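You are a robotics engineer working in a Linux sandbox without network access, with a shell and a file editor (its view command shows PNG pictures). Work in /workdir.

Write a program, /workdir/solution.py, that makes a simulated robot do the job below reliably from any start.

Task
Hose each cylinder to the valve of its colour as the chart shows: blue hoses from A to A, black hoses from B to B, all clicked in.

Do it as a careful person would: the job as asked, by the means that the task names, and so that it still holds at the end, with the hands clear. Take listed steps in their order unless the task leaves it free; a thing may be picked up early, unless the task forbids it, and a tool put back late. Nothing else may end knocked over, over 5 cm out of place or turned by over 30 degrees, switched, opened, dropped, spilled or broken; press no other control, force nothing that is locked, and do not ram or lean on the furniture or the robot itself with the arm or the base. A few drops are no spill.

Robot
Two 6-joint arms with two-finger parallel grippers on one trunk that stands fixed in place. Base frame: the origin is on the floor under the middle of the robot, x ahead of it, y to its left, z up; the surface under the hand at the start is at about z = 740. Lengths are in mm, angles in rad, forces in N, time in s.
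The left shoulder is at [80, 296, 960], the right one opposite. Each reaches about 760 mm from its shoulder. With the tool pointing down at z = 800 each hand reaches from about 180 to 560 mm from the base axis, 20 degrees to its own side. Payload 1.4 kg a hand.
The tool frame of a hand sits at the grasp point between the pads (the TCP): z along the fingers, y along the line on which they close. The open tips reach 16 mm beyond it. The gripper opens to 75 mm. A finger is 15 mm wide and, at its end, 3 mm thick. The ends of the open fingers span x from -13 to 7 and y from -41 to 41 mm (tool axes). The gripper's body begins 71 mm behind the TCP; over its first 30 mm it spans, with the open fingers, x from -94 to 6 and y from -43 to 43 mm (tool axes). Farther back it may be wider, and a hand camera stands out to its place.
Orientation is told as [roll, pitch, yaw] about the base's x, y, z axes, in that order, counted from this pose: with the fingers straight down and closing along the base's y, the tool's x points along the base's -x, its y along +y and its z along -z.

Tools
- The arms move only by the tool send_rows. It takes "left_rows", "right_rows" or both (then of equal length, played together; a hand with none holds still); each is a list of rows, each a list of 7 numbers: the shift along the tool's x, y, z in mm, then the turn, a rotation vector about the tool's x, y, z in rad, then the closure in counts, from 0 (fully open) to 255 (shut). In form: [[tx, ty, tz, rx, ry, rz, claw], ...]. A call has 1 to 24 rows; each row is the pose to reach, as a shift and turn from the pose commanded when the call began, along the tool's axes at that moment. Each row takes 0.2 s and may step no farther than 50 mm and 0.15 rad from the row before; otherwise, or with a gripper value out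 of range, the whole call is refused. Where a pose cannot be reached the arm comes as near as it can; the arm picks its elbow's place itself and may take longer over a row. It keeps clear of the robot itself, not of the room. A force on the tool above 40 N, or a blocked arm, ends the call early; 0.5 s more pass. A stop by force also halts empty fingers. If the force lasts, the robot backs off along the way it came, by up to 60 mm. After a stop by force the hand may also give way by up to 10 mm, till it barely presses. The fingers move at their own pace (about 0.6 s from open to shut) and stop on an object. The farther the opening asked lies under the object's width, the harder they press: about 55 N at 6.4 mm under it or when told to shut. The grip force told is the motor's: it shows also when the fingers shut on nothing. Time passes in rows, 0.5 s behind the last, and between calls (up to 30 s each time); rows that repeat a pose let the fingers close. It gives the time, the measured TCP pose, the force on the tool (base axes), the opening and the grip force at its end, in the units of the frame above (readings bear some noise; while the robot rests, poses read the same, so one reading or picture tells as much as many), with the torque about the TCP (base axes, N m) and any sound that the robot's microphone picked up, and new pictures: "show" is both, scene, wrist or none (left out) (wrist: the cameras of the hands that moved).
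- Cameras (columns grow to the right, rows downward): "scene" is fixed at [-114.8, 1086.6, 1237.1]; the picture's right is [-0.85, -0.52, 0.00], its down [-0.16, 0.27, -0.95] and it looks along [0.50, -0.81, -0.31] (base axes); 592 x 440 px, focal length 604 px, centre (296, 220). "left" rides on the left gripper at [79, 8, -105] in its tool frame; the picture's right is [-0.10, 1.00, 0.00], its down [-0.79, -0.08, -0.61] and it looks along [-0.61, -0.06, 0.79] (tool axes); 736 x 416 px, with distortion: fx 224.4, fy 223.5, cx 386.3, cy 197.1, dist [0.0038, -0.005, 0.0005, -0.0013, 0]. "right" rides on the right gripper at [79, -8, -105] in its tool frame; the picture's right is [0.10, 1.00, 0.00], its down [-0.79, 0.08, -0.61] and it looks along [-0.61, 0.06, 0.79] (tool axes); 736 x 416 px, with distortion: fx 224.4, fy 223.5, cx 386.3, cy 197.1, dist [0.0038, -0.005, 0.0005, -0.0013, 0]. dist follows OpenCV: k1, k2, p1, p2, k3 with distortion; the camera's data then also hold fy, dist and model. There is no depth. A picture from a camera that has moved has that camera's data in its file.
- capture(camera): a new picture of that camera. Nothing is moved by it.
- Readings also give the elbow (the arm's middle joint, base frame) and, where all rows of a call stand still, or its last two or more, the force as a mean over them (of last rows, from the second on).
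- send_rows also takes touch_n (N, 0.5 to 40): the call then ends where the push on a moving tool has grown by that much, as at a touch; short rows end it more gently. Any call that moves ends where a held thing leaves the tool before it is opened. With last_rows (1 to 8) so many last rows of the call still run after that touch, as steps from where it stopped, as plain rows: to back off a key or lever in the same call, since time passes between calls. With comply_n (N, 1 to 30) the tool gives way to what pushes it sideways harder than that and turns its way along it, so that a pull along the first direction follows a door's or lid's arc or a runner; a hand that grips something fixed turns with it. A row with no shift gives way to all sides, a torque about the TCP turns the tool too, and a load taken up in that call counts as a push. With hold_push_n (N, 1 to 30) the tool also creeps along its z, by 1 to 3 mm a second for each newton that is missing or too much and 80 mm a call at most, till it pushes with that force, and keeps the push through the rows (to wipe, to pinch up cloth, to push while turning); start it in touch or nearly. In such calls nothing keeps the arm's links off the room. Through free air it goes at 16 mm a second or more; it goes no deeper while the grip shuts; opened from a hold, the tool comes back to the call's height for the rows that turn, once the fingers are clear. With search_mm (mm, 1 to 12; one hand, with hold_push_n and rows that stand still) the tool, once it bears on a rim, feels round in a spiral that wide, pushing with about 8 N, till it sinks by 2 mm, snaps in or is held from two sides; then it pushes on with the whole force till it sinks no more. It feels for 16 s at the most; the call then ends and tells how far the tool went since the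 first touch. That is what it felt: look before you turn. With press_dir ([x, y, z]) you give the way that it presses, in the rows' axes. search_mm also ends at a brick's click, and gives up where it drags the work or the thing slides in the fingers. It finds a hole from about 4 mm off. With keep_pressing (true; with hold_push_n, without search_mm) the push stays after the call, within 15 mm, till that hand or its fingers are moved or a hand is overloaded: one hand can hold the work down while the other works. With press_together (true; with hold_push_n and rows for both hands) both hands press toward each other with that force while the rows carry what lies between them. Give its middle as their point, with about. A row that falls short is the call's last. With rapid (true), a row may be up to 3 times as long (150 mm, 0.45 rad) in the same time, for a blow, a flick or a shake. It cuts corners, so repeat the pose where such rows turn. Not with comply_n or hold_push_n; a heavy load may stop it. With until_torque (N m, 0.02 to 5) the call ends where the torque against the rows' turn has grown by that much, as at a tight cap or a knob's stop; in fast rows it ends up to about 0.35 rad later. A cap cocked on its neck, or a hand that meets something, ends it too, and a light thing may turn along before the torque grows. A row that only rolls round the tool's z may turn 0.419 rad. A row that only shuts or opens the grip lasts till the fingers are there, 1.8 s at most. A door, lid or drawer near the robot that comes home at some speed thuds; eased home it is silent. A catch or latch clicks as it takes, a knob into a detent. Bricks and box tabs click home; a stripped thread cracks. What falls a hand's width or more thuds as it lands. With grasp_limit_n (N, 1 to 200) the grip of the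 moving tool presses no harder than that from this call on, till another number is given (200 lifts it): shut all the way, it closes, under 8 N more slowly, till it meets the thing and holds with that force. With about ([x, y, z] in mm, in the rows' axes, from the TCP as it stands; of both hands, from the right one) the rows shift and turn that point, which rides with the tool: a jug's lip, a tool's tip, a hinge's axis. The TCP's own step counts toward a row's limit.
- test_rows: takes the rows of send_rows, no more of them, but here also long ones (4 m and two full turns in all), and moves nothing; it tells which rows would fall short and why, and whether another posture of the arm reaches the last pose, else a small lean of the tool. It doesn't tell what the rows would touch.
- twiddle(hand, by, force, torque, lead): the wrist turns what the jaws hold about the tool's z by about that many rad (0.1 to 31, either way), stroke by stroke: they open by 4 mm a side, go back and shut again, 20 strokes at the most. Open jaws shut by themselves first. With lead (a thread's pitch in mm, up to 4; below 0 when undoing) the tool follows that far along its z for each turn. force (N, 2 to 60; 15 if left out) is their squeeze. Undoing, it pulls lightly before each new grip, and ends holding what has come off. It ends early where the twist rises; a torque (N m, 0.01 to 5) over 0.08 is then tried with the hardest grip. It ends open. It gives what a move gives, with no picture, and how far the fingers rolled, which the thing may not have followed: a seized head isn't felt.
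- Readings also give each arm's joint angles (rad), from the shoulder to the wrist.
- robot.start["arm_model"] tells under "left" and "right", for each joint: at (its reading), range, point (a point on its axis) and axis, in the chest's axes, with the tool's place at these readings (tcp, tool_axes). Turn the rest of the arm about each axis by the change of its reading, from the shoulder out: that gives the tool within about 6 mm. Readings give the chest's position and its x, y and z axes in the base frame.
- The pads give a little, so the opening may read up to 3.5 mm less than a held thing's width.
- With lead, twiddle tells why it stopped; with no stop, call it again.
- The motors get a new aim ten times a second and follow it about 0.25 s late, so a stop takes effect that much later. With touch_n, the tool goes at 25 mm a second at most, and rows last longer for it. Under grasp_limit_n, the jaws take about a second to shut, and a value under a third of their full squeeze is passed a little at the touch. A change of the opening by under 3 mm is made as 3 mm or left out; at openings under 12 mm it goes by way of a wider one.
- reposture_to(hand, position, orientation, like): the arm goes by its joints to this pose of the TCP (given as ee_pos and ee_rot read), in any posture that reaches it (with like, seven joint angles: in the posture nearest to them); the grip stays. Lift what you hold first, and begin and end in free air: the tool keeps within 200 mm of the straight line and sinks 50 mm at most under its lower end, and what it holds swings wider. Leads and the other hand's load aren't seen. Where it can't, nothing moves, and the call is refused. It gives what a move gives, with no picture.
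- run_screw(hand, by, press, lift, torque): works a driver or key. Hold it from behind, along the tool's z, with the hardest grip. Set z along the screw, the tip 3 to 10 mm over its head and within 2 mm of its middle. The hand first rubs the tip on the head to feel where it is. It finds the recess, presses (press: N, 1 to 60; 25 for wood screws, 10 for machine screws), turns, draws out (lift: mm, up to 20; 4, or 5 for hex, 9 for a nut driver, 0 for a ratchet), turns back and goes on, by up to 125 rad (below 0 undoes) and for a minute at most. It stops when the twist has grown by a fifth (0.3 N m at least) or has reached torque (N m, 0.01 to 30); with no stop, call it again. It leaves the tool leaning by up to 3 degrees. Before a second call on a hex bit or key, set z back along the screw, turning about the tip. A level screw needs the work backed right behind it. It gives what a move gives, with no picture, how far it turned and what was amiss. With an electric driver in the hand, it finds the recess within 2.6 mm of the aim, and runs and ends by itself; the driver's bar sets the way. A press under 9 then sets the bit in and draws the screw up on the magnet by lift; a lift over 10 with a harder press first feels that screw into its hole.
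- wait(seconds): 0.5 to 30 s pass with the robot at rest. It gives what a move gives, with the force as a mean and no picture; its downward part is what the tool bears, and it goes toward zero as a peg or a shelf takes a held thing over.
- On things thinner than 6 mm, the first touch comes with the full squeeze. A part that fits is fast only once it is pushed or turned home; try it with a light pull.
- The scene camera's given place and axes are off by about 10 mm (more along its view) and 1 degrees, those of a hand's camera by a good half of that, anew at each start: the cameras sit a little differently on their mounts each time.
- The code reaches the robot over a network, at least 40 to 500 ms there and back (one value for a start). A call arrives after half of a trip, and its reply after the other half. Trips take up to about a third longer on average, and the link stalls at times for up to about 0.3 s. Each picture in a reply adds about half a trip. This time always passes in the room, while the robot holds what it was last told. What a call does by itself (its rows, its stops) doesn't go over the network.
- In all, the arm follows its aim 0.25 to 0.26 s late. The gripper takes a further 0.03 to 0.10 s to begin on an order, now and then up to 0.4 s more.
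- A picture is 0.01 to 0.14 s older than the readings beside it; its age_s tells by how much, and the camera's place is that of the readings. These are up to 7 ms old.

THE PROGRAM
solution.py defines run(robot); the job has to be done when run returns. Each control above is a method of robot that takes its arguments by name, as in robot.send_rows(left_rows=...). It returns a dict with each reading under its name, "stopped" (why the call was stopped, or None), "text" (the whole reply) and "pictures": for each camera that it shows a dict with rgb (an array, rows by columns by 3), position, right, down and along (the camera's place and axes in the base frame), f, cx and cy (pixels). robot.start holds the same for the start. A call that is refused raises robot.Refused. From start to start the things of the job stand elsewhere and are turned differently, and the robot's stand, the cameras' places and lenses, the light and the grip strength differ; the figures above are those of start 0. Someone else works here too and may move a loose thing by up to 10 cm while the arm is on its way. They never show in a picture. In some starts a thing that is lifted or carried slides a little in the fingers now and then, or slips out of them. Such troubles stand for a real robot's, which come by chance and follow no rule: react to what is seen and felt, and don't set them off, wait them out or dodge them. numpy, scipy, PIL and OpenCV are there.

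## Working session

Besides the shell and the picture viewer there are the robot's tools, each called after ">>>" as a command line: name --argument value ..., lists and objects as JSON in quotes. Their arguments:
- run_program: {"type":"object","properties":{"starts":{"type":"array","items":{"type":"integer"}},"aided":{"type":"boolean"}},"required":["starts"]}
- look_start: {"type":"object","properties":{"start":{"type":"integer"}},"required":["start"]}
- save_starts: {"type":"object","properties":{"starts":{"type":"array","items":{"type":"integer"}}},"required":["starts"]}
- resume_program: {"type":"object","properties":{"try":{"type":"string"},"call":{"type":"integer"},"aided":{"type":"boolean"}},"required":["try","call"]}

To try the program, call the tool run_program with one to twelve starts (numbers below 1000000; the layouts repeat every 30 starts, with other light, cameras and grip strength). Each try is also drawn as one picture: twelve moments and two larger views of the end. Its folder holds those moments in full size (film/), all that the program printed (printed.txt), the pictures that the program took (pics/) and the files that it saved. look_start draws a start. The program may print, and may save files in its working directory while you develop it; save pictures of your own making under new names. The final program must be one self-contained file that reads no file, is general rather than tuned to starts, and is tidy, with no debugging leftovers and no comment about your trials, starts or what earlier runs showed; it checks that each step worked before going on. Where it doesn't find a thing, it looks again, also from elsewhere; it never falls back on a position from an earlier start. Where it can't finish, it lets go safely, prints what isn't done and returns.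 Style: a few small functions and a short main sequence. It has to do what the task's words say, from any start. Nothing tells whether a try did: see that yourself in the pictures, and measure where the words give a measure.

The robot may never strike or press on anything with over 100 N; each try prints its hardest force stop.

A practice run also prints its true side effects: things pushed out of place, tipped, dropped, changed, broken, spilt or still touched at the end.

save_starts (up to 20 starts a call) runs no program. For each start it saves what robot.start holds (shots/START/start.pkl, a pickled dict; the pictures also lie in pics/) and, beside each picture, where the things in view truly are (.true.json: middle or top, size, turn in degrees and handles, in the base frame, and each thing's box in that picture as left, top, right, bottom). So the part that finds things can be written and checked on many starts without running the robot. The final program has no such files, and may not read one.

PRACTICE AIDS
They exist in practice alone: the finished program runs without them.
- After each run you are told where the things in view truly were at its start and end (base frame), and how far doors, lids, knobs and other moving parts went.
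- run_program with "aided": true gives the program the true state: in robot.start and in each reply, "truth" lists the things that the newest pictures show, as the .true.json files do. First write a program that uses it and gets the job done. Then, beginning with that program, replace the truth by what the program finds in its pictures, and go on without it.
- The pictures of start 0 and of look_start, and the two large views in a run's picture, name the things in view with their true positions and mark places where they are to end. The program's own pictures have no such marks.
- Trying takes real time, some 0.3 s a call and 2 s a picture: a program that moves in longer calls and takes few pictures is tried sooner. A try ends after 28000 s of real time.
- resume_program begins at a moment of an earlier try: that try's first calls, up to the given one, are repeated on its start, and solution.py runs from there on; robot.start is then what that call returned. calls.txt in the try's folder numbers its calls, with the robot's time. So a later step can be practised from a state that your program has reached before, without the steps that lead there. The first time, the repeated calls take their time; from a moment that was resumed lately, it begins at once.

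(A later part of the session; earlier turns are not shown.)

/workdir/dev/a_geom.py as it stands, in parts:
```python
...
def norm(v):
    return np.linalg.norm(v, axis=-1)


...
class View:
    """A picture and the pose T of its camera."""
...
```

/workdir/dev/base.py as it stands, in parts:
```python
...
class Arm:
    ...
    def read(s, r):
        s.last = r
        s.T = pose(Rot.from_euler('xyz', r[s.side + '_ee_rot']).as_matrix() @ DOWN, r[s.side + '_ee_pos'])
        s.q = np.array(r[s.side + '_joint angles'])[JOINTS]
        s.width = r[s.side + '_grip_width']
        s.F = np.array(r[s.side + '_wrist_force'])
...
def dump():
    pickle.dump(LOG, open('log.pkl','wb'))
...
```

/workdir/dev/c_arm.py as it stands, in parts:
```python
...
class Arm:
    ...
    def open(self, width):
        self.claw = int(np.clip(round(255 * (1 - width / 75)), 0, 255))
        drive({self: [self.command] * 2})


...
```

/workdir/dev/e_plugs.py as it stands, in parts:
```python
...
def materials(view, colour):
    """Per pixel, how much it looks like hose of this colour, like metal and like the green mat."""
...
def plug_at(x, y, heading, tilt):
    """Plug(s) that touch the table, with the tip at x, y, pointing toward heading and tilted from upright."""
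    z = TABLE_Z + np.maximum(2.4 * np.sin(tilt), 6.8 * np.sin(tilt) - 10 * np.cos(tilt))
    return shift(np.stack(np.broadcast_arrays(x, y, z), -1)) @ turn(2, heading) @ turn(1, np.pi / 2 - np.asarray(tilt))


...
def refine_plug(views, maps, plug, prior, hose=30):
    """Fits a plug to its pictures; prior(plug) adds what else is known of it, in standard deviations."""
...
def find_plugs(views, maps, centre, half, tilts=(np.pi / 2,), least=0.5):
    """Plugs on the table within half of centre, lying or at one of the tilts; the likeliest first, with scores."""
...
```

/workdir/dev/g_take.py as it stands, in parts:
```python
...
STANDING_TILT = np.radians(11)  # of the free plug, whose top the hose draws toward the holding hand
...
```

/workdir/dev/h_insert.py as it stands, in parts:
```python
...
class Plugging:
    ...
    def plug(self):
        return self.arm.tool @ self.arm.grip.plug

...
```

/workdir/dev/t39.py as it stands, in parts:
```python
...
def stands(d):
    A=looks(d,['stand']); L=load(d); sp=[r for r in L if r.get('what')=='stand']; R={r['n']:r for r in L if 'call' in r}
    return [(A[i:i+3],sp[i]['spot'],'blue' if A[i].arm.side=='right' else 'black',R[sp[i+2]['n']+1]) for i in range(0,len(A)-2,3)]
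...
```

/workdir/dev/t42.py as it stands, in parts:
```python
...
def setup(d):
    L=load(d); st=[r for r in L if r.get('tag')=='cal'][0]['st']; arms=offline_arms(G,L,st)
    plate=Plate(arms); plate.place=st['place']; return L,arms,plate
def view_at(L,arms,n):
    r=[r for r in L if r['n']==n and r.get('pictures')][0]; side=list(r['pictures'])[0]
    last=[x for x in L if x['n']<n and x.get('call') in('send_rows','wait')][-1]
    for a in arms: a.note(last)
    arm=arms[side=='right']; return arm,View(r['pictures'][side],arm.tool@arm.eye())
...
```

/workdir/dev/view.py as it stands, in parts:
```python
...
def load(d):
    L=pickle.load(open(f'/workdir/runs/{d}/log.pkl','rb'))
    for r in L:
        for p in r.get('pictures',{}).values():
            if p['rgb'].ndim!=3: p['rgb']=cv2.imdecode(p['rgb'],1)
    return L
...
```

```bash
cd /workdir/dev; ls /workdir; ls /workdir/runs 2>/dev/null | tail -20; cat t62.py; cat t61.py; cat view.py; cat t42.py; cat z_dev.py; nproc
```

```text
__pycache__
dev
dev_bak_046
dev_bak_048
dev_bak_049
mont.py
pics
runs
shots
solution.py
start0
v
047_start113
047_start68
047_start74
047_start92
047_start96
047_start99
048_start109
049_start102
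049_start105
049_start109
049_start113
049_start68
049_start71
049_start74
049_start81
049_start92
049_start95
049_start96
049_start99
050_start109
# per plug_in attempt: taker's width, estimate vs truth, first seat, pulses
import pickle,sys,glob,re,numpy as np
np.set_printoptions(precision=1,suppress=True)
for d in sorted(glob.glob('/workdir/runs/%s_*'%sys.argv[1])):
    if len(sys.argv)>3 and d.split('start')[1] not in sys.argv[3:]: continue
    L=pickle.load(open(d+'/log.pkl','rb'))
    truth={r['n']:r['truth'] for r in L if r.get('truth')}
    rows=[]; cur=None; D=0
    for l in open(d+'/notes.txt'):
        m=re.match(r'\[(\d+) \d+s\] (.*)',l)
        if not m: continue
        w=m[2].replace('[',' ').replace(']',' ').split(); n=int(m[1])
        if w[0]=='STEP':
            h=re.search(r'\(.*?\)',m[2]).group().replace(' ','')
            if cur and h!=cur['h']: cur=None
        if w[0]=='DONE': D=0
        if w[0]=='pinch': D+=1
        if w[0]=='lifted': lifted=float(w[1])
        if w[0]=='take':
            tip=np.array(w[2:5],float); ax=np.array(w[6:9],float); c=tip-19*ax
            k=max((k for k in truth if k<n),default=None)
            t=min((t for t in truth[k] if 'plug' in t['name']),key=lambda t:np.linalg.norm(t['centre']-c)) if k else dict(centre=c,tilt=0,yaw=0)
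            cur=dict(h=h,n=n,side=w[1],w=float(w[-1]),e=c-t['centre'],tilt=t['tilt'],yaw=t['yaw'],est=np.degrees(np.arccos(-ax[2])),ax=ax,D=D,lifted=lifted,p='',seat=None,oor=0); rows.append(cur)
        if cur and w[0]=='drag' and w[1]==cur['side'] and cur['seat'] is None: cur['seat']=w[4:7]
        if cur and w[0]=='pulse': cur['p']+=(w[1][0].upper() if w[1]==cur['side'] else w[1][0])+('*' if w[-1]=='True' else '')
        if cur and 'out of reach' in l: cur['oor']+=1
    for r in rows:
        good=r['p'].count('*')==2 and len(r['p'])<=5
        if sys.argv[2]=='all' or good==(sys.argv[2]=='good'):
            print(d.split('start')[1],r['n'],r['h'],'D%d'%r['D'],r['side'][0],r['w'],'e',r['e'].round().astype(int),'tilt',r['tilt'],'est %.0f'%r['est'],'lift %.1f'%r['lifted'],'seat',r['seat'] and ' '.join(r['seat']),r['p'][:16],'OOR%d'%r['oor'] if r['oor'] else '')
# offline: replay the drag decisions of a run with the present planner
from t42 import *
import re
for d in sorted(glob.glob('/workdir/runs/%s_*'%sys.argv[1])):
    d=d.split('/')[-1]
    if len(sys.argv)>2 and d.split('start')[1] not in sys.argv[2:]: continue
    L,arms,plate=setup(d); notes=open('/workdir/runs/%s/notes.txt'%d).read().split('\n'); step=None; cnt=0
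    for l in notes:
        m=re.match(r'\[(\d+) \d+s\] (.*)',l)
        if not m: continue
        n=int(m[1]); w=m[2].split()
        if w[0]=='STEP': step=n; col=w[3]
        if w[0]=='pinch' and cnt<3:
            cnt+=1
            plate.hoses=[r for r in L if r.get('tag')=='step' and r['n']==step][0]['st']['hoses']
            ns=[r['n'] for r in L if r.get('call')=='capture' and step<r['n']<n and w[1] in r['pictures']]
            looks=[]; hoses=[]
            for k in ns:
                arm,v=view_at(L,arms,k); lk=Look(v,col,arm.tool[:3,3]+[100,0,0],280); looks.append(lk); hoses+=[Lying(lk,p) for p in lk.plugs]
            t=time.time(); P=None
            for h in sorted(hoses,key=lambda h:h.cost):
                P=h.whole and plan_drag(arm,plate,looks,h,[])
                if P: break
            print(d,n,w[1],len(ns),'was',re.findall(r'\[.*?\]',m[2])[0],'now',P and [p[:3,3].round().tolist() for p in [P[0],P[1][1],P[1][-1]]],'lean %.0f'%np.degrees(np.arccos(-P[0][2,2])) if P else '',round(time.time()-t,1))
import pickle, cv2, numpy as np, sys, glob
sys.path.insert(0,'/workdir')
from mont import mont
np.set_printoptions(precision=3, suppress=True, linewidth=220)
def load(d):
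    L=pickle.load(open(f'/workdir/runs/{d}/log.pkl','rb'))
    for r in L:
        for p in r.get('pictures',{}).values():
            if p['rgb'].ndim!=3: p['rgb']=cv2.imdecode(p['rgb'],1)
    return L
def shots(d):
    out=[]
    for r in load(d):
        for c,p in r.get('pictures',{}).items():
            out.append((c,p,r))
    return out
def bgr(p): return np.ascontiguousarray(p['rgb'][:,:,::-1])
def dbg(*a): print(*a)
def keep(*a,**k): pass
class Rb: pass
def offline_arms(G,L,st):
    rb=Rb(); rb.start=dict(L[0]); rb.start['pictures']={s:dict(right=[1,0,0],down=[0,1,0],along=[0,0,1],position=[0,0,0]) for s in('left','right')}
    arms=[G['Arm'](rb,s) for s in('left','right')]
    for a,e,m,q in zip(arms,st['err'],st['mount'],st['q']): a.error=e; a.mount=m; a.q=q
    arms[0].other,arms[1].other=arms[1],arms[0]
    return arms
def crop(rgb,c,w,h,k=2):
    M=np.array([[k,0,-k*(c[0]-w/2)],[0,k,-k*(c[1]-h/2)]],float)
    return cv2.warpAffine(np.ascontiguousarray(np.uint8(np.clip(rgb,0,255))[...,::-1]),M,(int(w*k),int(h*k)),flags=cv2.INTER_CUBIC)
# offline: survey logic on the saved survey pictures of a run
from view import *
import time
G={'dbg':dbg,'keep':keep}
for f in 'a_geom b_kin c_arm d_plate e_plugs f_fetch'.split(): exec(open(f+'.py').read(),G)
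globals().update(G)
def setup(d):
    L=load(d); st=[r for r in L if r.get('tag')=='cal'][0]['st']; arms=offline_arms(G,L,st)
    plate=Plate(arms); plate.place=st['place']; return L,arms,plate
def view_at(L,arms,n):
    r=[r for r in L if r['n']==n and r.get('pictures')][0]; side=list(r['pictures'])[0]
    last=[x for x in L if x['n']<n and x.get('call') in('send_rows','wait')][-1]
    for a in arms: a.note(last)
    arm=arms[side=='right']; return arm,View(r['pictures'][side],arm.tool@arm.eye())
if __name__=='__main__':
    L,arms,plate=setup(sys.argv[1]); col=sys.argv[2]; looks=[]; hoses=[]; ims=[]
    for n in map(int,sys.argv[3].split(',')):
        arm,v=view_at(L,arms,n); lk=Look(v,col,arm.tool[:3,3]+[100,0,0],280); looks.append(lk); m=np.dstack([lk.tube,0*lk.tube,lk.bare]); im=np.ascontiguousarray(np.uint8(v.rgb)[...,::-1]); ims.append(im); len(sys.argv)>4 and ims.append(np.uint8(m*255))
        for p in lk.plugs:
            h=Lying(lk,p)
            print(n,h.plug[:3,3].round(),round(np.degrees(heading_of(h.plug))),'clutter %.0f seen %.2f alone %.2f turn %.0f'%(h.clutter,h.seen.mean(),h.alone.mean(),np.degrees(h.headings[-1]-h.headings[0])),h.whole,'room %.0f'%pick_room(arm,plate,h.plug))
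            if h.whole: hoses.append(h)
            if 1:
                for q,a in zip(v.project(h.points),h.alone): cv2.circle(im,tuple(np.int32(q)),1,(255,255,0) if not h.whole else (0,255,255) if a else (0,0,255),-1)
    for h in sorted(hoses,key=lambda h:h.cost)[:1]:
        t=time.time(); P=plan_drag(arm,plate,looks,h,[]); pl=free_places(arm,plate,looks,h.bend)[0]
        print('drag',h.plug[:3,3].round(),P and [p[:3,3].round() for p in [P[0],P[1][1],P[1][-1]]],pl[:3,3],np.degrees(heading_of(pl)),time.time()-t)
        if P:
            M=P[1][-1]@inv(P[0])
            for v,im in zip([l.view for l in looks],ims):
                for q in v.project(apply(M,h.points)): cv2.circle(im,tuple(np.int32(q)),1,(255,0,255),-1)
                cv2.circle(im,tuple(np.int32(v.project(apply(P[0],[0,0,13])))),6,(255,0,255),1)
    mont(ims,'/workdir/v/m.png',2)


import pickle, time, traceback
np.set_printoptions(precision=3, suppress=True, linewidth=220)
LOG=[]; NOTES=[]; REC=[None]
def dbg(*a):
    r=REC[0]
    NOTES.append(('[%d %.0fs] '%(r.n,r.t) if r else '')+' '.join(str(round(x,2)) if isinstance(x,float) else str(x) for x in a))
def keep(tag,**k): LOG.append(dict(tag=tag,n=REC[0].n if REC[0] else 0,**k))
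class Rec:
    def __init__(s,robot):
        s.r=robot; s.n=0; s.t=0; s.start=dict(robot.start); s.Refused=robot.Refused; s.truth=s.start.get('truth')
        s.start.setdefault('arm_model',MODEL)
        LOG.append(s.slim(s.start,'start',{}))
    def slim(s,r,name,kw):
        d={k:v for k,v in r.items()}; d['call']=name; d['n']=s.n; d['kw']=kw
        if 'pictures' in d: d['pictures']={c:{**p,'rgb':cv2.imencode('.png',p['rgb'])[1]} for c,p in d['pictures'].items()}
        return d
    def __getattr__(s,name):
        def f(**kw):
            r=getattr(s.r,name)(**kw); s.n+=1; s.t=r.get('t',s.t)
            if r.get('truth'): s.truth=r['truth']
            LOG.append(s.slim(r,name,kw))
            extra=[l for l in r['text'].split('\n') if not l.startswith(('left_','right_','chest','t:','stops so far','left joints','right joints'))]
            if extra and name!='capture': dbg('  >>',' | '.join(extra)[:300])
            return r
        return f
_run=run
def run(robot):
    REC[0]=Rec(robot); t0=time.process_time()
    try: _run(REC[0])
    except Exception: NOTES.append(traceback.format_exc()); print(traceback.format_exc().strip().split('\n')[-1][:80])
    finally:
        NOTES.append('cpu %.0f'%(time.process_time()-t0))
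        pickle.dump(LOG,open('log.pkl','wb')); open('notes.txt','w').write('\n'.join(NOTES)+'\n')
2
```

```bash
cd /workdir/dev; cat t59.py; python3 t62.py 049 all | cut -c1-130
```

```text
# traced shape of picked hoses vs outcome
import glob,re,sys,numpy as np
rows=[]
for d in sorted(sum([glob.glob('/workdir/runs/%s_*'%r) for r in sys.argv[1:]],[])):
    plugs=[]; cur=None; dragged=0
    for l in open(d+'/notes.txt'):
        m=re.match(r'\[(\d+) (\d+)s\] (.*)',l)
        if not m: continue
        n,t,b=m.groups(); w=b.split()
        if w[0]=='plug':
            p=np.array(re.search(r'\[(.*?)\]',b).group(1).split(),float); q=re.search(r'clutter (\S+) seen (\S+) alone (\S+) turn (\S+) (\S+)',b).groups()
            if q[4]=='True': plugs.append((p,list(map(float,q[:4]))))
        elif w[0]=='STEP': plugs=[] 
        elif w[0]=='pinch': dragged=1
        elif w[0]=='pick':
            p=np.array(re.search(r'\[(.*?)\]',b).group(1).split(),float)
            c=min(plugs,key=lambda x:np.linalg.norm(x[0]-p)); cur=[d.split('/')[-1].replace('_start',':'),n,dragged,c[1],'']; rows.append(cur); dragged=0
        elif cur and not cur[4]:
            if w[0]=='MISHAP': cur[4]=b[7:40]
            elif w[0]=='drag': cur[4]='ok'
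ok=np.array([r[3] for r in rows if r[4]=='ok'])
print(len(ok),'ok; |turn| pct',np.percentile(abs(ok[:,3]),[0,5,25,50,75,95,100]),'alone',np.percentile(ok[:,2],[0,5,25,50]))
for r in rows:
    if r[4]!='ok': print(*r)
102 97 (0,10) D1 r 11.8 e [-11  -3   1] tilt 12 est 15 lift -0.5 seat 3.7 1.5 -8.9 R*l* 
102 206 (9,7) D0 l 13.6 e [-11  -3   2] tilt 14 est 11 lift 4.3 seat 8.1 -4.8 0.3 L*r* 
102 339 (8,6) D1 r 13.4 e [-11  -3   1] tilt 12 est 14 lift -1.4 seat 10.1 5.6 0.9 R*l* 
102 480 (1,11) D1 l 13.6 e [-12  -1   1] tilt 17 est 14 lift 5.6 seat 8.2 -0.7 0.2 LL*r* OOR1
102 699 (5,3) D3 l 13.6 e [-193  -24  -28] tilt 4 est 15 lift 5.4 seat 14.6 -6.4 -0.4 LLLLLLLLLLLL OOR2
102 1048 (5,3) D4 l 13.2 e [-160  -27  -30] tilt 4 est 23 lift 2.8 seat 9.1 -3.9 -2.2 LLLLLLLL 
105 74 (9,7) D0 l 13.7 e [-9  3  1] tilt 13 est 14 lift 2.6 seat 10.5 -2.9 -0.2 L*r* 
105 181 (8,6) D0 r 13.7 e [-9  1  1] tilt 14 est 16 lift 0.3 seat 9.2 0.6 0.4 R*l* 
105 319 (5,3) D1 l 12.2 e [-10   0   1] tilt 13 est 7 lift 1.8 seat 8.7 -5.7 -2.1 LLL*r* 
105 433 (0,10) D0 r 13.7 e [-8  3  2] tilt 13 est 15 lift 0.4 seat 7. -3.1 -0.1 R*l* 
105 573 (1,11) D1 l 13.3 e [-129 -106  -28] tilt 3 est 15 lift 4.4 seat 7.9 -1.9 -0. LLLLLLLLLLLL OOR1
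105 776 (1,11) D1 l 0.0 e [-126  -97  -29] tilt 3 est 16 lift 3.6 seat None  
105 799 (1,11) D1 l 0.0 e [-133  -95  -27] tilt 3 est 13 lift 2.7 seat None  
105 841 (1,11) D1 l 13.7 e [-126   29  -29] tilt 2 est 20 lift 0.2 seat -1.2 -0.3 -1.1 LL*r* 
105 1020 (4,2) D2 r 13.3 e [-9  2  1] tilt 14 est 16 lift 2.1 seat 9.1 5.7 0.5 R*l* 
109 78 (9,7) D0 l 13.7 e [-4  0  1] tilt 14 est 15 lift 2.8 seat 11. -1.7 -0.2 L*r* 
109 182 (8,6) D0 r 13.3 e [-4  0  1] tilt 14 est 15 lift 0.9 seat 10. 1.9 0.1 R*l* 
109 301 (5,3) D0 l 13.3 e [-4  1  1] tilt 13 est 15 lift 3.8 seat 10.2 -1.4 0.3 L*r* 
109 407 (0,10) D0 r 13.3 e [-3  1  2] tilt 14 est 15 lift 1.6 seat 10.1 -1. -0.1 R*l* 
109 534 (1,11) D1 l 13.3 e [-128 -106  -29] tilt 3 est 15 lift 2.9 seat 8.8 0.7 0.5 L*r* 
109 674 (4,2) D1 r 12.9 e [-3  0  2] tilt 13 est 15 lift 2.3 seat 8.8 -1.1 -0.2 R*l* 
113 76 (9,7) D0 l 11.9 e [-16   2   4] tilt 12 est 12 lift 1.1 seat 8.9 -2.8 1. LL*r* 
113 189 (8,6) D0 r 13.5 e [-17   2   1] tilt 15 est 16 lift 3.1 seat 10. 1. -0.1 R*l* 
113 298 (5,3) D0 l 13.6 e [-17   5   2] tilt 12 est 13 lift 0.7 seat 9.7 -1.8 0.6 L*r* 
113 435 (0,10) D1 r 13.3 e [-16   2   2] tilt 14 est 15 lift 4.5 seat 6.6 -2. -0.7 R*l* 
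113 586 (1,11) D2 l 0.0 e [-86 -48 -33] tilt 34 est 27 lift -0.0 seat None  
113 611 (1,11) D2 l 0.0 e [-109  -86  -40] tilt 34 est 29 lift 0.7 seat None  
113 833 (4,2) D1 r 13.8 e [-17   1   1] tilt 18 est 20 lift 4.1 seat 11.9 4.7 -0.7 R*l* 
68 73 (9,7) D0 l 12.2 e [-11  -4   1] tilt 14 est 16 lift 3.1 seat 11. -2.4 -0.4 L*r* 
68 181 (8,6) D0 r 13.3 e [-10  -6   2] tilt 16 est 16 lift -0.9 seat 9.3 -1.3 0.8 R*l* 
68 296 (5,3) D0 l 12.2 e [-21  67  13] tilt 90 est 13 lift 1.4 seat 17.5 1.3 13.6 L*r* 
68 412 (0,10) D0 r 12.0 e [-12  -5   1] tilt 12 est 14 lift 0.2 seat 8.8 1.7 0.2 R*l* 
68 560 (1,11) D2 l 11.8 e [-12  -4   1] tilt 14 est 14 lift 4.6 seat 11.8 -2. 0.4 LLLLLLLLLLLL OOR15
68 934 (4,2) D1 r 11.8 e [-11  -5   1] tilt 12 est 14 lift 1.9 seat 8. 5.4 -0.7 R*l* 
71 77 (9,7) D0 l 13.7 e [-14   9   1] tilt 16 est 16 lift 3.3 seat 10.7 -1.1 0.7 L*rr* 
71 193 (8,6) D0 r 12.1 e [-16  11   2] tilt 14 est 15 lift 5.0 seat 9.4 -0.6 -0.8 R*ll* 
71 371 (5,3) D1 l 12.1 e [-12   7   0] tilt 9 est 12 lift 5.0 seat 8.5 -6.2 0.5 L*r* 
71 482 (0,10) D0 r 0.0 e [-25  -2  10] tilt 58 est 11 lift 8.3 seat None  
71 503 (0,10) D0 r 0.0 e [-35  15   2] tilt 14 est 25 lift 0.6 seat None  OOR4
71 845 (0,10) D7 r 13.7 e [-17   8   2] tilt 12 est 13 lift 4.8 seat 9.3 3. 0.1 R*l* 
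74 71 (9,7) D0 l 13.5 e [-8  4  1] tilt 14 est 16 lift 3.8 seat 10.4 -1.3 0.7 L*r* 
74 183 (8,6) D0 r 13.4 e [-6  4  2] tilt 14 est 15 lift 0.9 seat 8.4 -1.1 -0. R*l* 
74 302 (5,3) D0 l 0.0 e [-16   2  11] tilt 75 est 11 lift -5.3 seat None  
74 324 (5,3) D0 l 0.0 e [-21   7   6] tilt 46 est 19 lift -1.8 seat None  
74 348 (5,3) D0 l 0.0 e [-25  12   1] tilt 21 est 24 lift 0.1 seat None  
74 409 (5,3) D1 l 12.0 e [-6  1  2] tilt 13 est 14 lift 4.0 seat 10.5 -4.8 0. LLLLLLLLLLLL 
74 563 (5,3) D1 l 0.0 e [-11  30   1] tilt 19 est 9 lift 5.9 seat None  OOR2
74 812 (5,3) D10 l 13.4 e [-7 -3  4] tilt 42 est 24 lift -2.5 seat 8.4 -5. -4.1 LLLLLLLLLLLL 
74 932 (5,3) D10 l 13.3 e [-6 -3  4] tilt 41 est 24 lift -2.3 seat 8.8 -5.4 -4.4 LLLLLLLLLLLL 
74 1095 (5,3) D10 l 13.5 e [-7 -2  3] tilt 39 est 24 lift -1.6 seat 8.9 -2.9 -3.3  
81 71 (8,6) D0 r 13.4 e [  5 -16   2] tilt 13 est 15 lift 1.3 seat 10.8 -0.3 0.5 R*l* 
81 184 (5,3) D0 l 13.6 e [  8 -14   0] tilt 17 est 22 lift 0.4 seat 10.4 -1.7 0.9 L*r* 
81 333 (0,10) D1 r 11.9 e [  5 -15   2] tilt 13 est 15 lift 1.2 seat 8.1 -1.5 -1.7 R*l* 
81 453 (1,11) D1 l 12.1 e [  5 -11   1] tilt 13 est 13 lift 0.6 seat 8.3 -0.6 0.8 L*r* 
81 594 (9,7) D1 l 13.0 e [  4 -13   1] tilt 11 est 14 lift -0.1 seat 13.1 6.4 5.3 LLLLLLLL 
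81 942 (9,7) D2 l 11.7 e [  9 -26  -2] tilt 32 est 21 lift -7.8 seat 3.9 1.5 -7.3 r*LLLLLLLL 
92 72 (9,7) D0 l 13.3 e [-3  4  2] tilt 15 est 15 lift 3.4 seat 10. -2.6 0.3 L*r* 
92 178 (8,6) D0 r 13.3 e [-4  5  2] tilt 15 est 14 lift 0.0 seat 9.3 -0.8 -0.1 R*l* 
92 291 (5,3) D0 l 12.2 e [-20 183  12] tilt 90 est 15 lift 2.4 seat 10.4 -3.9 -0.5 L*r* 
92 404 (0,10) D0 r 13.3 e [-4  4  1] tilt 12 est 15 lift 2.8 seat 9.9 3.9 0.2 R*l* 
92 553 (1,11) D2 l 13.3 e [-2  3  2] tilt 15 est 14 lift 3.5 seat 9.1 -2.9 0.1 LLLLLLLLLLLL OOR17
92 770 (1,11) D2 l 0.0 e [ 59  61 -32] tilt 4 est 14 lift 7.6 seat None  
92 795 (1,11) D2 l 4.3 e [ 54  47 -34] tilt 2 est 25 lift -6.2 seat None  
92 821 (1,11) D2 l 4.3 e [ 52  37 -39] tilt 2 est 41 lift -1.5 seat None  OOR7
95 100 (9,7) D0 l 0.0 e [-18   7   9] tilt 66 est 11 lift -8.8 seat None  
95 163 (9,7) D1 l 13.3 e [-79  25 -34] tilt 1 est 14 lift 3.1 seat 10. -2.8 -0.1 L*r* 
95 268 (8,6) D0 r 13.3 e [-15  -2   2] tilt 13 est 14 lift 1.0 seat 11.2 0.5 0.8 R*l* 
95 404 (5,3) D1 l 13.6 e [-13   1   2] tilt 13 est 15 lift 2.5 seat 9.9 -2.7 0.2 LLLLLLLLLLLL 
95 553 (5,3) D1 l 13.6 e [-14   4   1] tilt 15 est 17 lift 0.9 seat 9.9 -2. 0.8 L*rr* 
95 680 (0,10) D0 r 13.3 e [-16  -2   1] tilt 13 est 15 lift 0.3 seat 14.6 -9.5 12.9 RRRRR*l* 
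95 1020 (1,11) D7 l 11.9 e [-13  -1   3] tilt 34 est 15 lift 0.7 seat 9.8 0.3 -2.4 LLLLLLLLLLLL 
96 73 (9,7) D0 l 13.4 e [ 9 -8  3] tilt 16 est 15 lift 2.9 seat 10.6 -2.8 0.2 L*r* 
96 179 (8,6) D0 r 11.8 e [ 7 -4  2] tilt 13 est 15 lift 2.9 seat 4.4 3.1 -7.2 RRRRRRRRRRRR 
96 367 (8,6) D0 r 12.0 e [ 7 -5  2] tilt 15 est 17 lift 2.7 seat 3.1 -2. -6.3 RRRRRRRRRRRR 
96 520 (8,6) D0 r 11.8 e [ 4 -7  1] tilt 18 est 18 lift 3.0 seat 2.8 0.1 1.4 RRRRRRRRRRRR 
96 677 (8,6) D0 r 0.0 e [  0 -14   3] tilt 23 est 18 lift 2.3 seat None  
96 699 (8,6) D0 r 11.8 e [ 8 -3  2] tilt 28 est 21 lift 1.9 seat -0.8 -0.4 -3.7 RRRRRRRRRRRR 
96 829 (8,6) D0 r 11.8 e [14 -1  2] tilt 28 est 20 lift -0.9 seat 8. 2.6 -1.6 RRRRRRRRRRRR 
96 986 (8,6) D0 r 11.8 e [10 -1  5] tilt 31 est 21 lift -0.4 seat 6.3 3.2 -2. RRRRRRRRRRRR 
96 1144 (8,6) D0 r 11.8 e [10  0  4] tilt 32 est 22 lift -0.5 seat None  
99 77 (9,7) D0 l 13.2 e [-1  6  2] tilt 15 est 15 lift 3.8 seat 10.4 -1.1 0.6 L*r* 
99 180 (8,6) D0 r 13.2 e [-3  1  1] tilt 13 est 16 lift 0.2 seat 11. -1.4 0.7 R*l* 
99 290 (5,3) D0 l 13.5 e [-4  5  1] tilt 14 est 15 lift 1.9 seat 6.7 -3.8 0.3 L*r* 
99 399 (0,10) D0 r 13.2 e [-2  3  2] tilt 16 est 17 lift 0.3 seat 9.5 2.1 -0. R*l* 
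99 531 (1,11) D1 l 13.2 e [-128 -108  -28] tilt 4 est 14 lift 2.0 seat 8.2 1.2 0.4 LLL*r* 
99 640 (4,2) D0 r 13.2 e [-3  3  2] tilt 14 est 14 lift 0.8 seat 10. -0.1 0. R*l* 
```

```bash
cd /workdir/dev; cat > t76.py <<'EOF'
# offline: standing fits with weak and strong prior against the truth
from t42 import *
import re
exec(open('g_take.py').read(),G); globals().update(G)
np.set_printoptions(precision=1)
rows=[]
for d in sorted(glob.glob('/workdir/runs/%s_*'%sys.argv[1])):
    d=d.split('/')[-1]
    if len(sys.argv)>2 and d.split('start')[1] not in sys.argv[2:]: continue
    L,arms,plate=setup(d); notes=open('/workdir/runs/%s/notes.txt'%d).read()
    cols={int(m[1]):m[2] for m in re.finditer(r'\[(\d+) \d+s\] STEP \(.*?\) (\w+)',notes)}
    looks=[r for r in L if r.get('tag')=='look' and r['what']=='stand']
    truth={r['n']:r['truth'] for r in L if r.get('truth')}
    for i in range(0,len(looks)-2):
        tri=looks[i:i+3]
        if tri[2]['n']-tri[0]['n']>6 or (i and tri[0]['n']-looks[i-1]['n']<4): continue
        col=cols[max(k for k in cols if k<=tri[0]['n'])]
        vs=[view_at(L,arms,r['n']+1) for r in tri]; arm=vs[0][0]; views=[v for _,v in vs]
        T=[t for r in tri for t in truth.get(r['n']+1,[]) if t['name']==col+' hose plug' and t['centre'][2]<775 and t['tilt']<88]
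        rows.append(dict(d=d,n=tri[0]['n'],col=col,sign=arm.sign,views=[(dict(rgb=np.uint8(v.rgb),K=v.K,dist=v.dist,T=v.T)) for v in views],spot=tri[0]['spot'],truth=T,other=arm.other.tool,place=plate.place))
pickle.dump(rows,open('/workdir/v/stands.pkl','wb')); print(len(rows))
print([ (t['centre'],t['tilt'],t['yaw']) for t in rows[0]['truth']], rows[0]['truth'][0])
EOF
python3 t76.py 049
```

```text
115
[([319.0, 4.0, 758.0], 11, -167.0), ([495.0, 423.0, 747.0], 86, -108.0), ([319.0, 4.0, 758.0], 11, -167.0), ([495.0, 423.0, 747.0], 86, -108.0), ([319.0, 4.0, 758.0], 12, -167.0), ([495.0, 423.0, 747.0], 86, -108.0)] {'name': 'blue hose plug', 'centre': [319.0, 4.0, 758.0], 'size': [15.0, 13.0, 38.0], 'yaw': -167.0, 'tilt': 11, 'foot_top_z': [738.0, 779.0]}
```

```bash
cd /workdir/dev; cat > t77.py <<'EOF'
from t42 import *
exec(open('g_take.py').read(),G); globals().update(G)
np.set_printoptions(precision=1)
rows=pickle.load(open('/workdir/v/stands.pkl','rb'))
def mk(v):
    w=View(dict(rgb=v['rgb'],f=1,cx=0,cy=0),v['T']); w.K=v['K']; w.dist=v['dist']; return w
def lifted(plug): return plug[2, 3] - plug_at(0, 0, 0, np.arccos(np.clip(-plug[2, 0], -1, 1)))[2, 3]
out=[]
for r in rows:
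    views=[mk(v) for v in r['views']]; maps=[materials(v,r['col']) for v in views]; s=r['sign']
    found=find_plugs(views,maps,r['spot']+[0,15*s,0],65,np.radians([5,15,25,35,50]),0.55)
    T=[t for t in r['truth'] if norm(np.array(t['centre'][:2])-r['spot'][:2])<110]
    tt=T[-1]['tilt'] if T else None
    if not found: print(r['d'][9:],r['n'],'none',tt); continue
    res=[]
    for sig in (0.01,0.1):
        pr=lambda p:[lifted(p)/1.2,(s*p[1,0]-STANDING_TILT)/sig]
        p=refine_plug(views,maps,refine_plug(views,maps,found[0][1],pr,40),pr,40); res.append(p)
    out.append((r['d'],r['n'],tt,found[0][0],res))
    if tt is None or tt>17 or abs(s*res[1][1,0]-STANDING_TILT)>0.15:
        print(r['d'][9:],r['n'],r['col'],'true',tt,'score %.2f'%found[0][0],'grid %.0f'%np.degrees(np.arccos(-found[0][1][2,0])),*['| %.0f y%.2f x%.2f lift %.1f'%(np.degrees(np.arccos(-p[2,0])),s*p[1,0],p[0,0],lifted(p)) for p in res])
pickle.dump(out,open('/workdir/v/standfit.pkl','wb'))
ok=[o for o in out if o[2] is not None and o[2]<=17]
for k in (0,1): print(k,'tilt err',np.percentile([np.degrees(np.arccos(-o[4][k][2,0]))-o[2] for o in ok],[0,5,25,50,75,95,100]),'lift',np.percentile([lifted(o[4][k]) for o in ok],[0,5,50,95,100]))
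print('score',np.percentile([o[3] for o in ok],[0,5,25,50]))
EOF
time python3 t77.py
```

```text
102 685 black true None score 0.81 grid 5 | 16 y0.19 x0.19 lift 5.4 | 11 y0.02 x0.19 lift 4.1
102 865 black true None score 0.63 grid 25 | 12 y0.19 x-0.09 lift -6.8 | 41 y-0.62 x-0.22 lift -0.6
102 879 none None
102 892 black true None score 0.65 grid 25 | 11 y0.19 x-0.04 lift -10.0 | 40 y-0.60 x-0.21 lift -1.0
102 930 black true None score 0.60 grid 35 | 16 y0.19 x-0.19 lift -12.1 | 40 y-0.59 x-0.26 lift -1.1
102 944 none None
102 957 black true None score 0.63 grid 50 | 19 y0.19 x-0.27 lift 13.5 | 46 y0.61 x-0.38 lift 12.3
102 1019 black true None score 0.76 grid 25 | 24 y0.19 x0.35 lift 0.2 | 23 y0.13 x0.38 lift -0.0
102 1034 black true None score 0.86 grid 25 | 23 y0.19 x0.34 lift 2.8 | 25 y0.24 x0.34 lift 3.6
105 304 black true 13 score 0.82 grid 35 | 7 y-0.01 x0.12 lift 1.8 | 24 y-0.35 x0.20 lift 3.6
105 562 black true None score 0.82 grid 35 | 15 y0.19 x0.17 lift 4.4 | 16 y-0.26 x0.10 lift 2.2
105 751 black true None score 0.82 grid 35 | 20 y-0.34 x0.00 lift 1.8 | 29 y-0.49 x-0.03 lift 3.9
105 764 black true None score 0.83 grid 15 | 16 y0.18 x0.20 lift 3.6 | 10 y-0.06 x0.17 lift 1.4
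105 786 black true None score 0.81 grid 15 | 13 y0.19 x0.12 lift 2.7 | 8 y0.05 x0.12 lift 1.3
105 828 black true None score 0.83 grid 25 | 20 y0.19 x-0.29 lift 0.2 | 20 y0.18 x-0.29 lift 0.3
109 291 black true 12 score 0.81 grid 35 | 15 y0.19 x0.17 lift 3.8 | 25 y-0.32 x0.27 lift 4.6
109 523 black true None score 0.81 grid 35 | 15 y0.19 x0.19 lift 2.9 | 9 y-0.09 x0.12 lift 0.5
113 421 blue true 13 score 0.97 grid 5 | 15 y0.19 x0.18 lift 4.5 | 9 y0.00 x0.16 lift 3.0
113 571 black true None score 0.74 grid 35 | 29 y0.19 x-0.44 lift -0.0 | 28 y0.17 x-0.43 lift -0.0
113 596 black true None score 0.72 grid 35 | 37 y0.19 x-0.57 lift 0.7 | 36 y0.18 x-0.57 lift 0.5
113 621 none None
113 821 blue true 16 score 0.98 grid 15 | 20 y0.19 x0.28 lift 4.1 | 14 y0.01 x0.25 lift 2.6
68 287 black true None score 0.90 grid 25 | 14 y0.19 x0.13 lift 1.4 | 14 y0.20 x0.14 lift 1.4
68 549 black true 14 score 0.85 grid 15 | 14 y0.19 x0.15 lift 4.6 | 9 y-0.09 x0.14 lift 3.4
68 699 black true 31 score 0.71 grid 50 | 16 y0.19 x0.19 lift -4.5 | 49 y0.73 x0.17 lift -0.5
68 713 none 13
68 727 black true 20 score 0.60 grid 25 | 17 y0.19 x-0.22 lift 7.8 | 32 y0.45 x-0.29 lift 11.5
71 295 black true None score 0.90 grid 5 | 14 y0.19 x0.16 lift 9.8 | 9 y0.02 x0.16 lift 7.8
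71 308 none None
71 361 black true 9 score 0.89 grid 50 | 78 y-0.45 x0.87 lift 3.7 | 78 y-0.45 x0.86 lift 3.6
71 472 blue true 11 score 0.93 grid 5 | 11 y0.19 x-0.04 lift 8.3 | 3 y-0.06 x0.01 lift 7.3
71 492 blue true 27 score 0.91 grid 25 | 25 y0.19 x0.38 lift 0.6 | 25 y0.16 x0.38 lift 0.8
71 513 none 27
71 571 blue true 12 score 0.95 grid 15 | 14 y0.19 x0.15 lift 5.7 | 10 y-0.00 x0.18 lift 2.7
71 584 blue true 13 score 0.94 grid 15 | 15 y0.19 x0.17 lift 6.9 | 12 y-0.06 x0.20 lift 4.3
71 597 blue true 13 score 0.94 grid 15 | 14 y0.19 x0.15 lift 4.2 | 10 y-0.00 x0.17 lift 2.4
71 679 none None
71 692 none None
71 705 none None
71 832 blue true 10 score 0.97 grid 5 | 13 y0.19 x0.12 lift 4.8 | 7 y-0.01 x0.13 lift 3.5
74 291 black true 40 score 0.91 grid 35 | 11 y0.20 x0.01 lift -5.3 | 31 y0.52 x0.06 lift -0.0
74 312 black true 31 score 0.89 grid 25 | 19 y0.20 x0.26 lift -1.8 | 32 y0.42 x0.31 lift 1.2
74 334 black true 27 score 0.76 grid 35 | 23 y0.19 x0.35 lift 0.1 | 26 y0.23 x0.36 lift 0.3
74 553 black true 4 score 0.88 grid 5 | 9 y0.15 x-0.03 lift 5.9 | 23 y-0.37 x-0.16 lift 5.6
74 573 black true 18 score 0.86 grid 15 | 25 y-0.41 x-0.13 lift 2.4 | 26 y-0.42 x-0.13 lift 2.6
74 586 black true 18 score 0.88 grid 15 | 24 y-0.39 x-0.11 lift 1.6 | 24 y-0.39 x-0.10 lift 1.6
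74 800 black true 42 score 0.79 grid 35 | 24 y0.20 x-0.35 lift -2.4 | 34 y0.46 x-0.31 lift 1.0
74 921 black true 41 score 0.79 grid 35 | 24 y0.20 x-0.36 lift -2.3 | 36 y0.48 x-0.34 lift 1.1
74 1085 black true 39 score 0.83 grid 35 | 24 y0.20 x-0.36 lift -1.6 | 32 y0.41 x-0.32 lift 0.8
81 813 none None
81 826 none None
81 839 none None
81 930 black true 31 score 0.77 grid 50 | 20 y0.19 x-0.29 lift -8.0 | 41 y0.63 x-0.20 lift -1.1
92 278 black true None score 0.91 grid 25 | 15 y0.19 x0.17 lift 2.4 | 12 y0.11 x0.16 lift 1.7
92 541 black true 14 score 0.91 grid 15 | 15 y0.19 x-0.17 lift 3.5 | 11 y0.03 x-0.18 lift 1.8
92 757 black true 11 score 0.93 grid 15 | 14 y0.19 x-0.16 lift 7.6 | 11 y-0.06 x-0.18 lift 4.6
92 781 black true 28 score 0.82 grid 35 | 26 y0.19 x-0.39 lift -6.2 | 24 y0.15 x-0.37 lift -5.8
92 806 black true 37 score 0.81 grid 50 | 52 y0.19 x-0.77 lift -0.3 | 43 y-0.38 x-0.56 lift -0.5
92 1061 black true 83 score 0.57 grid 50 | 53 y0.19 x0.78 lift 1.0 | 52 y0.24 x0.75 lift 1.2
95 62 black true 39 score 0.71 grid 35 | 18 y0.20 x0.23 lift -5.0 | 51 y0.75 x0.18 lift 0.6
95 75 none 23
95 88 black true 22 score 0.76 grid 35 | 11 y0.19 x-0.02 lift -8.8 | 46 y0.71 x0.10 lift -0.1
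95 153 black true None score 0.83 grid 15 | 14 y0.19 x0.15 lift 3.1 | 9 y0.09 x0.14 lift 2.0
95 1005 black true 30 score 0.91 grid 25 | 15 y0.19 x-0.16 lift 0.7 | 15 y0.19 x-0.17 lift 0.7
96 353 blue true 14 score 0.98 grid 15 | 17 y0.19 x0.23 lift 2.7 | 13 y0.03 x0.22 lift 1.3
96 508 blue true 15 score 0.98 grid 15 | 18 y0.18 x0.24 lift 3.0 | 13 y-0.00 x0.22 lift 1.4
96 666 blue true 16 score 0.96 grid 15 | 18 y0.18 x0.25 lift 2.3 | 14 y-0.04 x0.23 lift 0.7
96 687 blue true 23 score 0.99 grid 25 | 21 y0.18 x0.30 lift 1.9 | 18 y0.07 x0.30 lift 0.4
96 815 blue true 27 score 0.98 grid 25 | 20 y0.19 x0.28 lift -0.9 | 20 y0.20 x0.28 lift -0.8
96 973 blue true 28 score 0.97 grid 25 | 21 y0.19 x0.30 lift -0.4 | 20 y0.17 x0.30 lift -0.4
96 1130 blue true 28 score 0.98 grid 25 | 22 y0.19 x0.32 lift -0.5 | 21 y0.18 x0.32 lift -0.6
99 518 black true None score 0.86 grid 15 | 14 y0.19 x0.16 lift 2.0 | 10 y0.05 x0.16 lift 0.9
0 tilt err [-6.3 -0.1  0.7  1.8  2.5  3.9 68.9] lift [-1.4 -0.1  2.5  5.9  8.3]
1 tilt err [-7.8 -3.8 -2.7 -2.  -0.8 10.7 68.5] lift [-2.  -0.5  1.5  4.6  7.3]
score [0.8 0.8 0.9 0.9]
real	1m27.308s
user	2m3.168s
sys	0m0.451s
```

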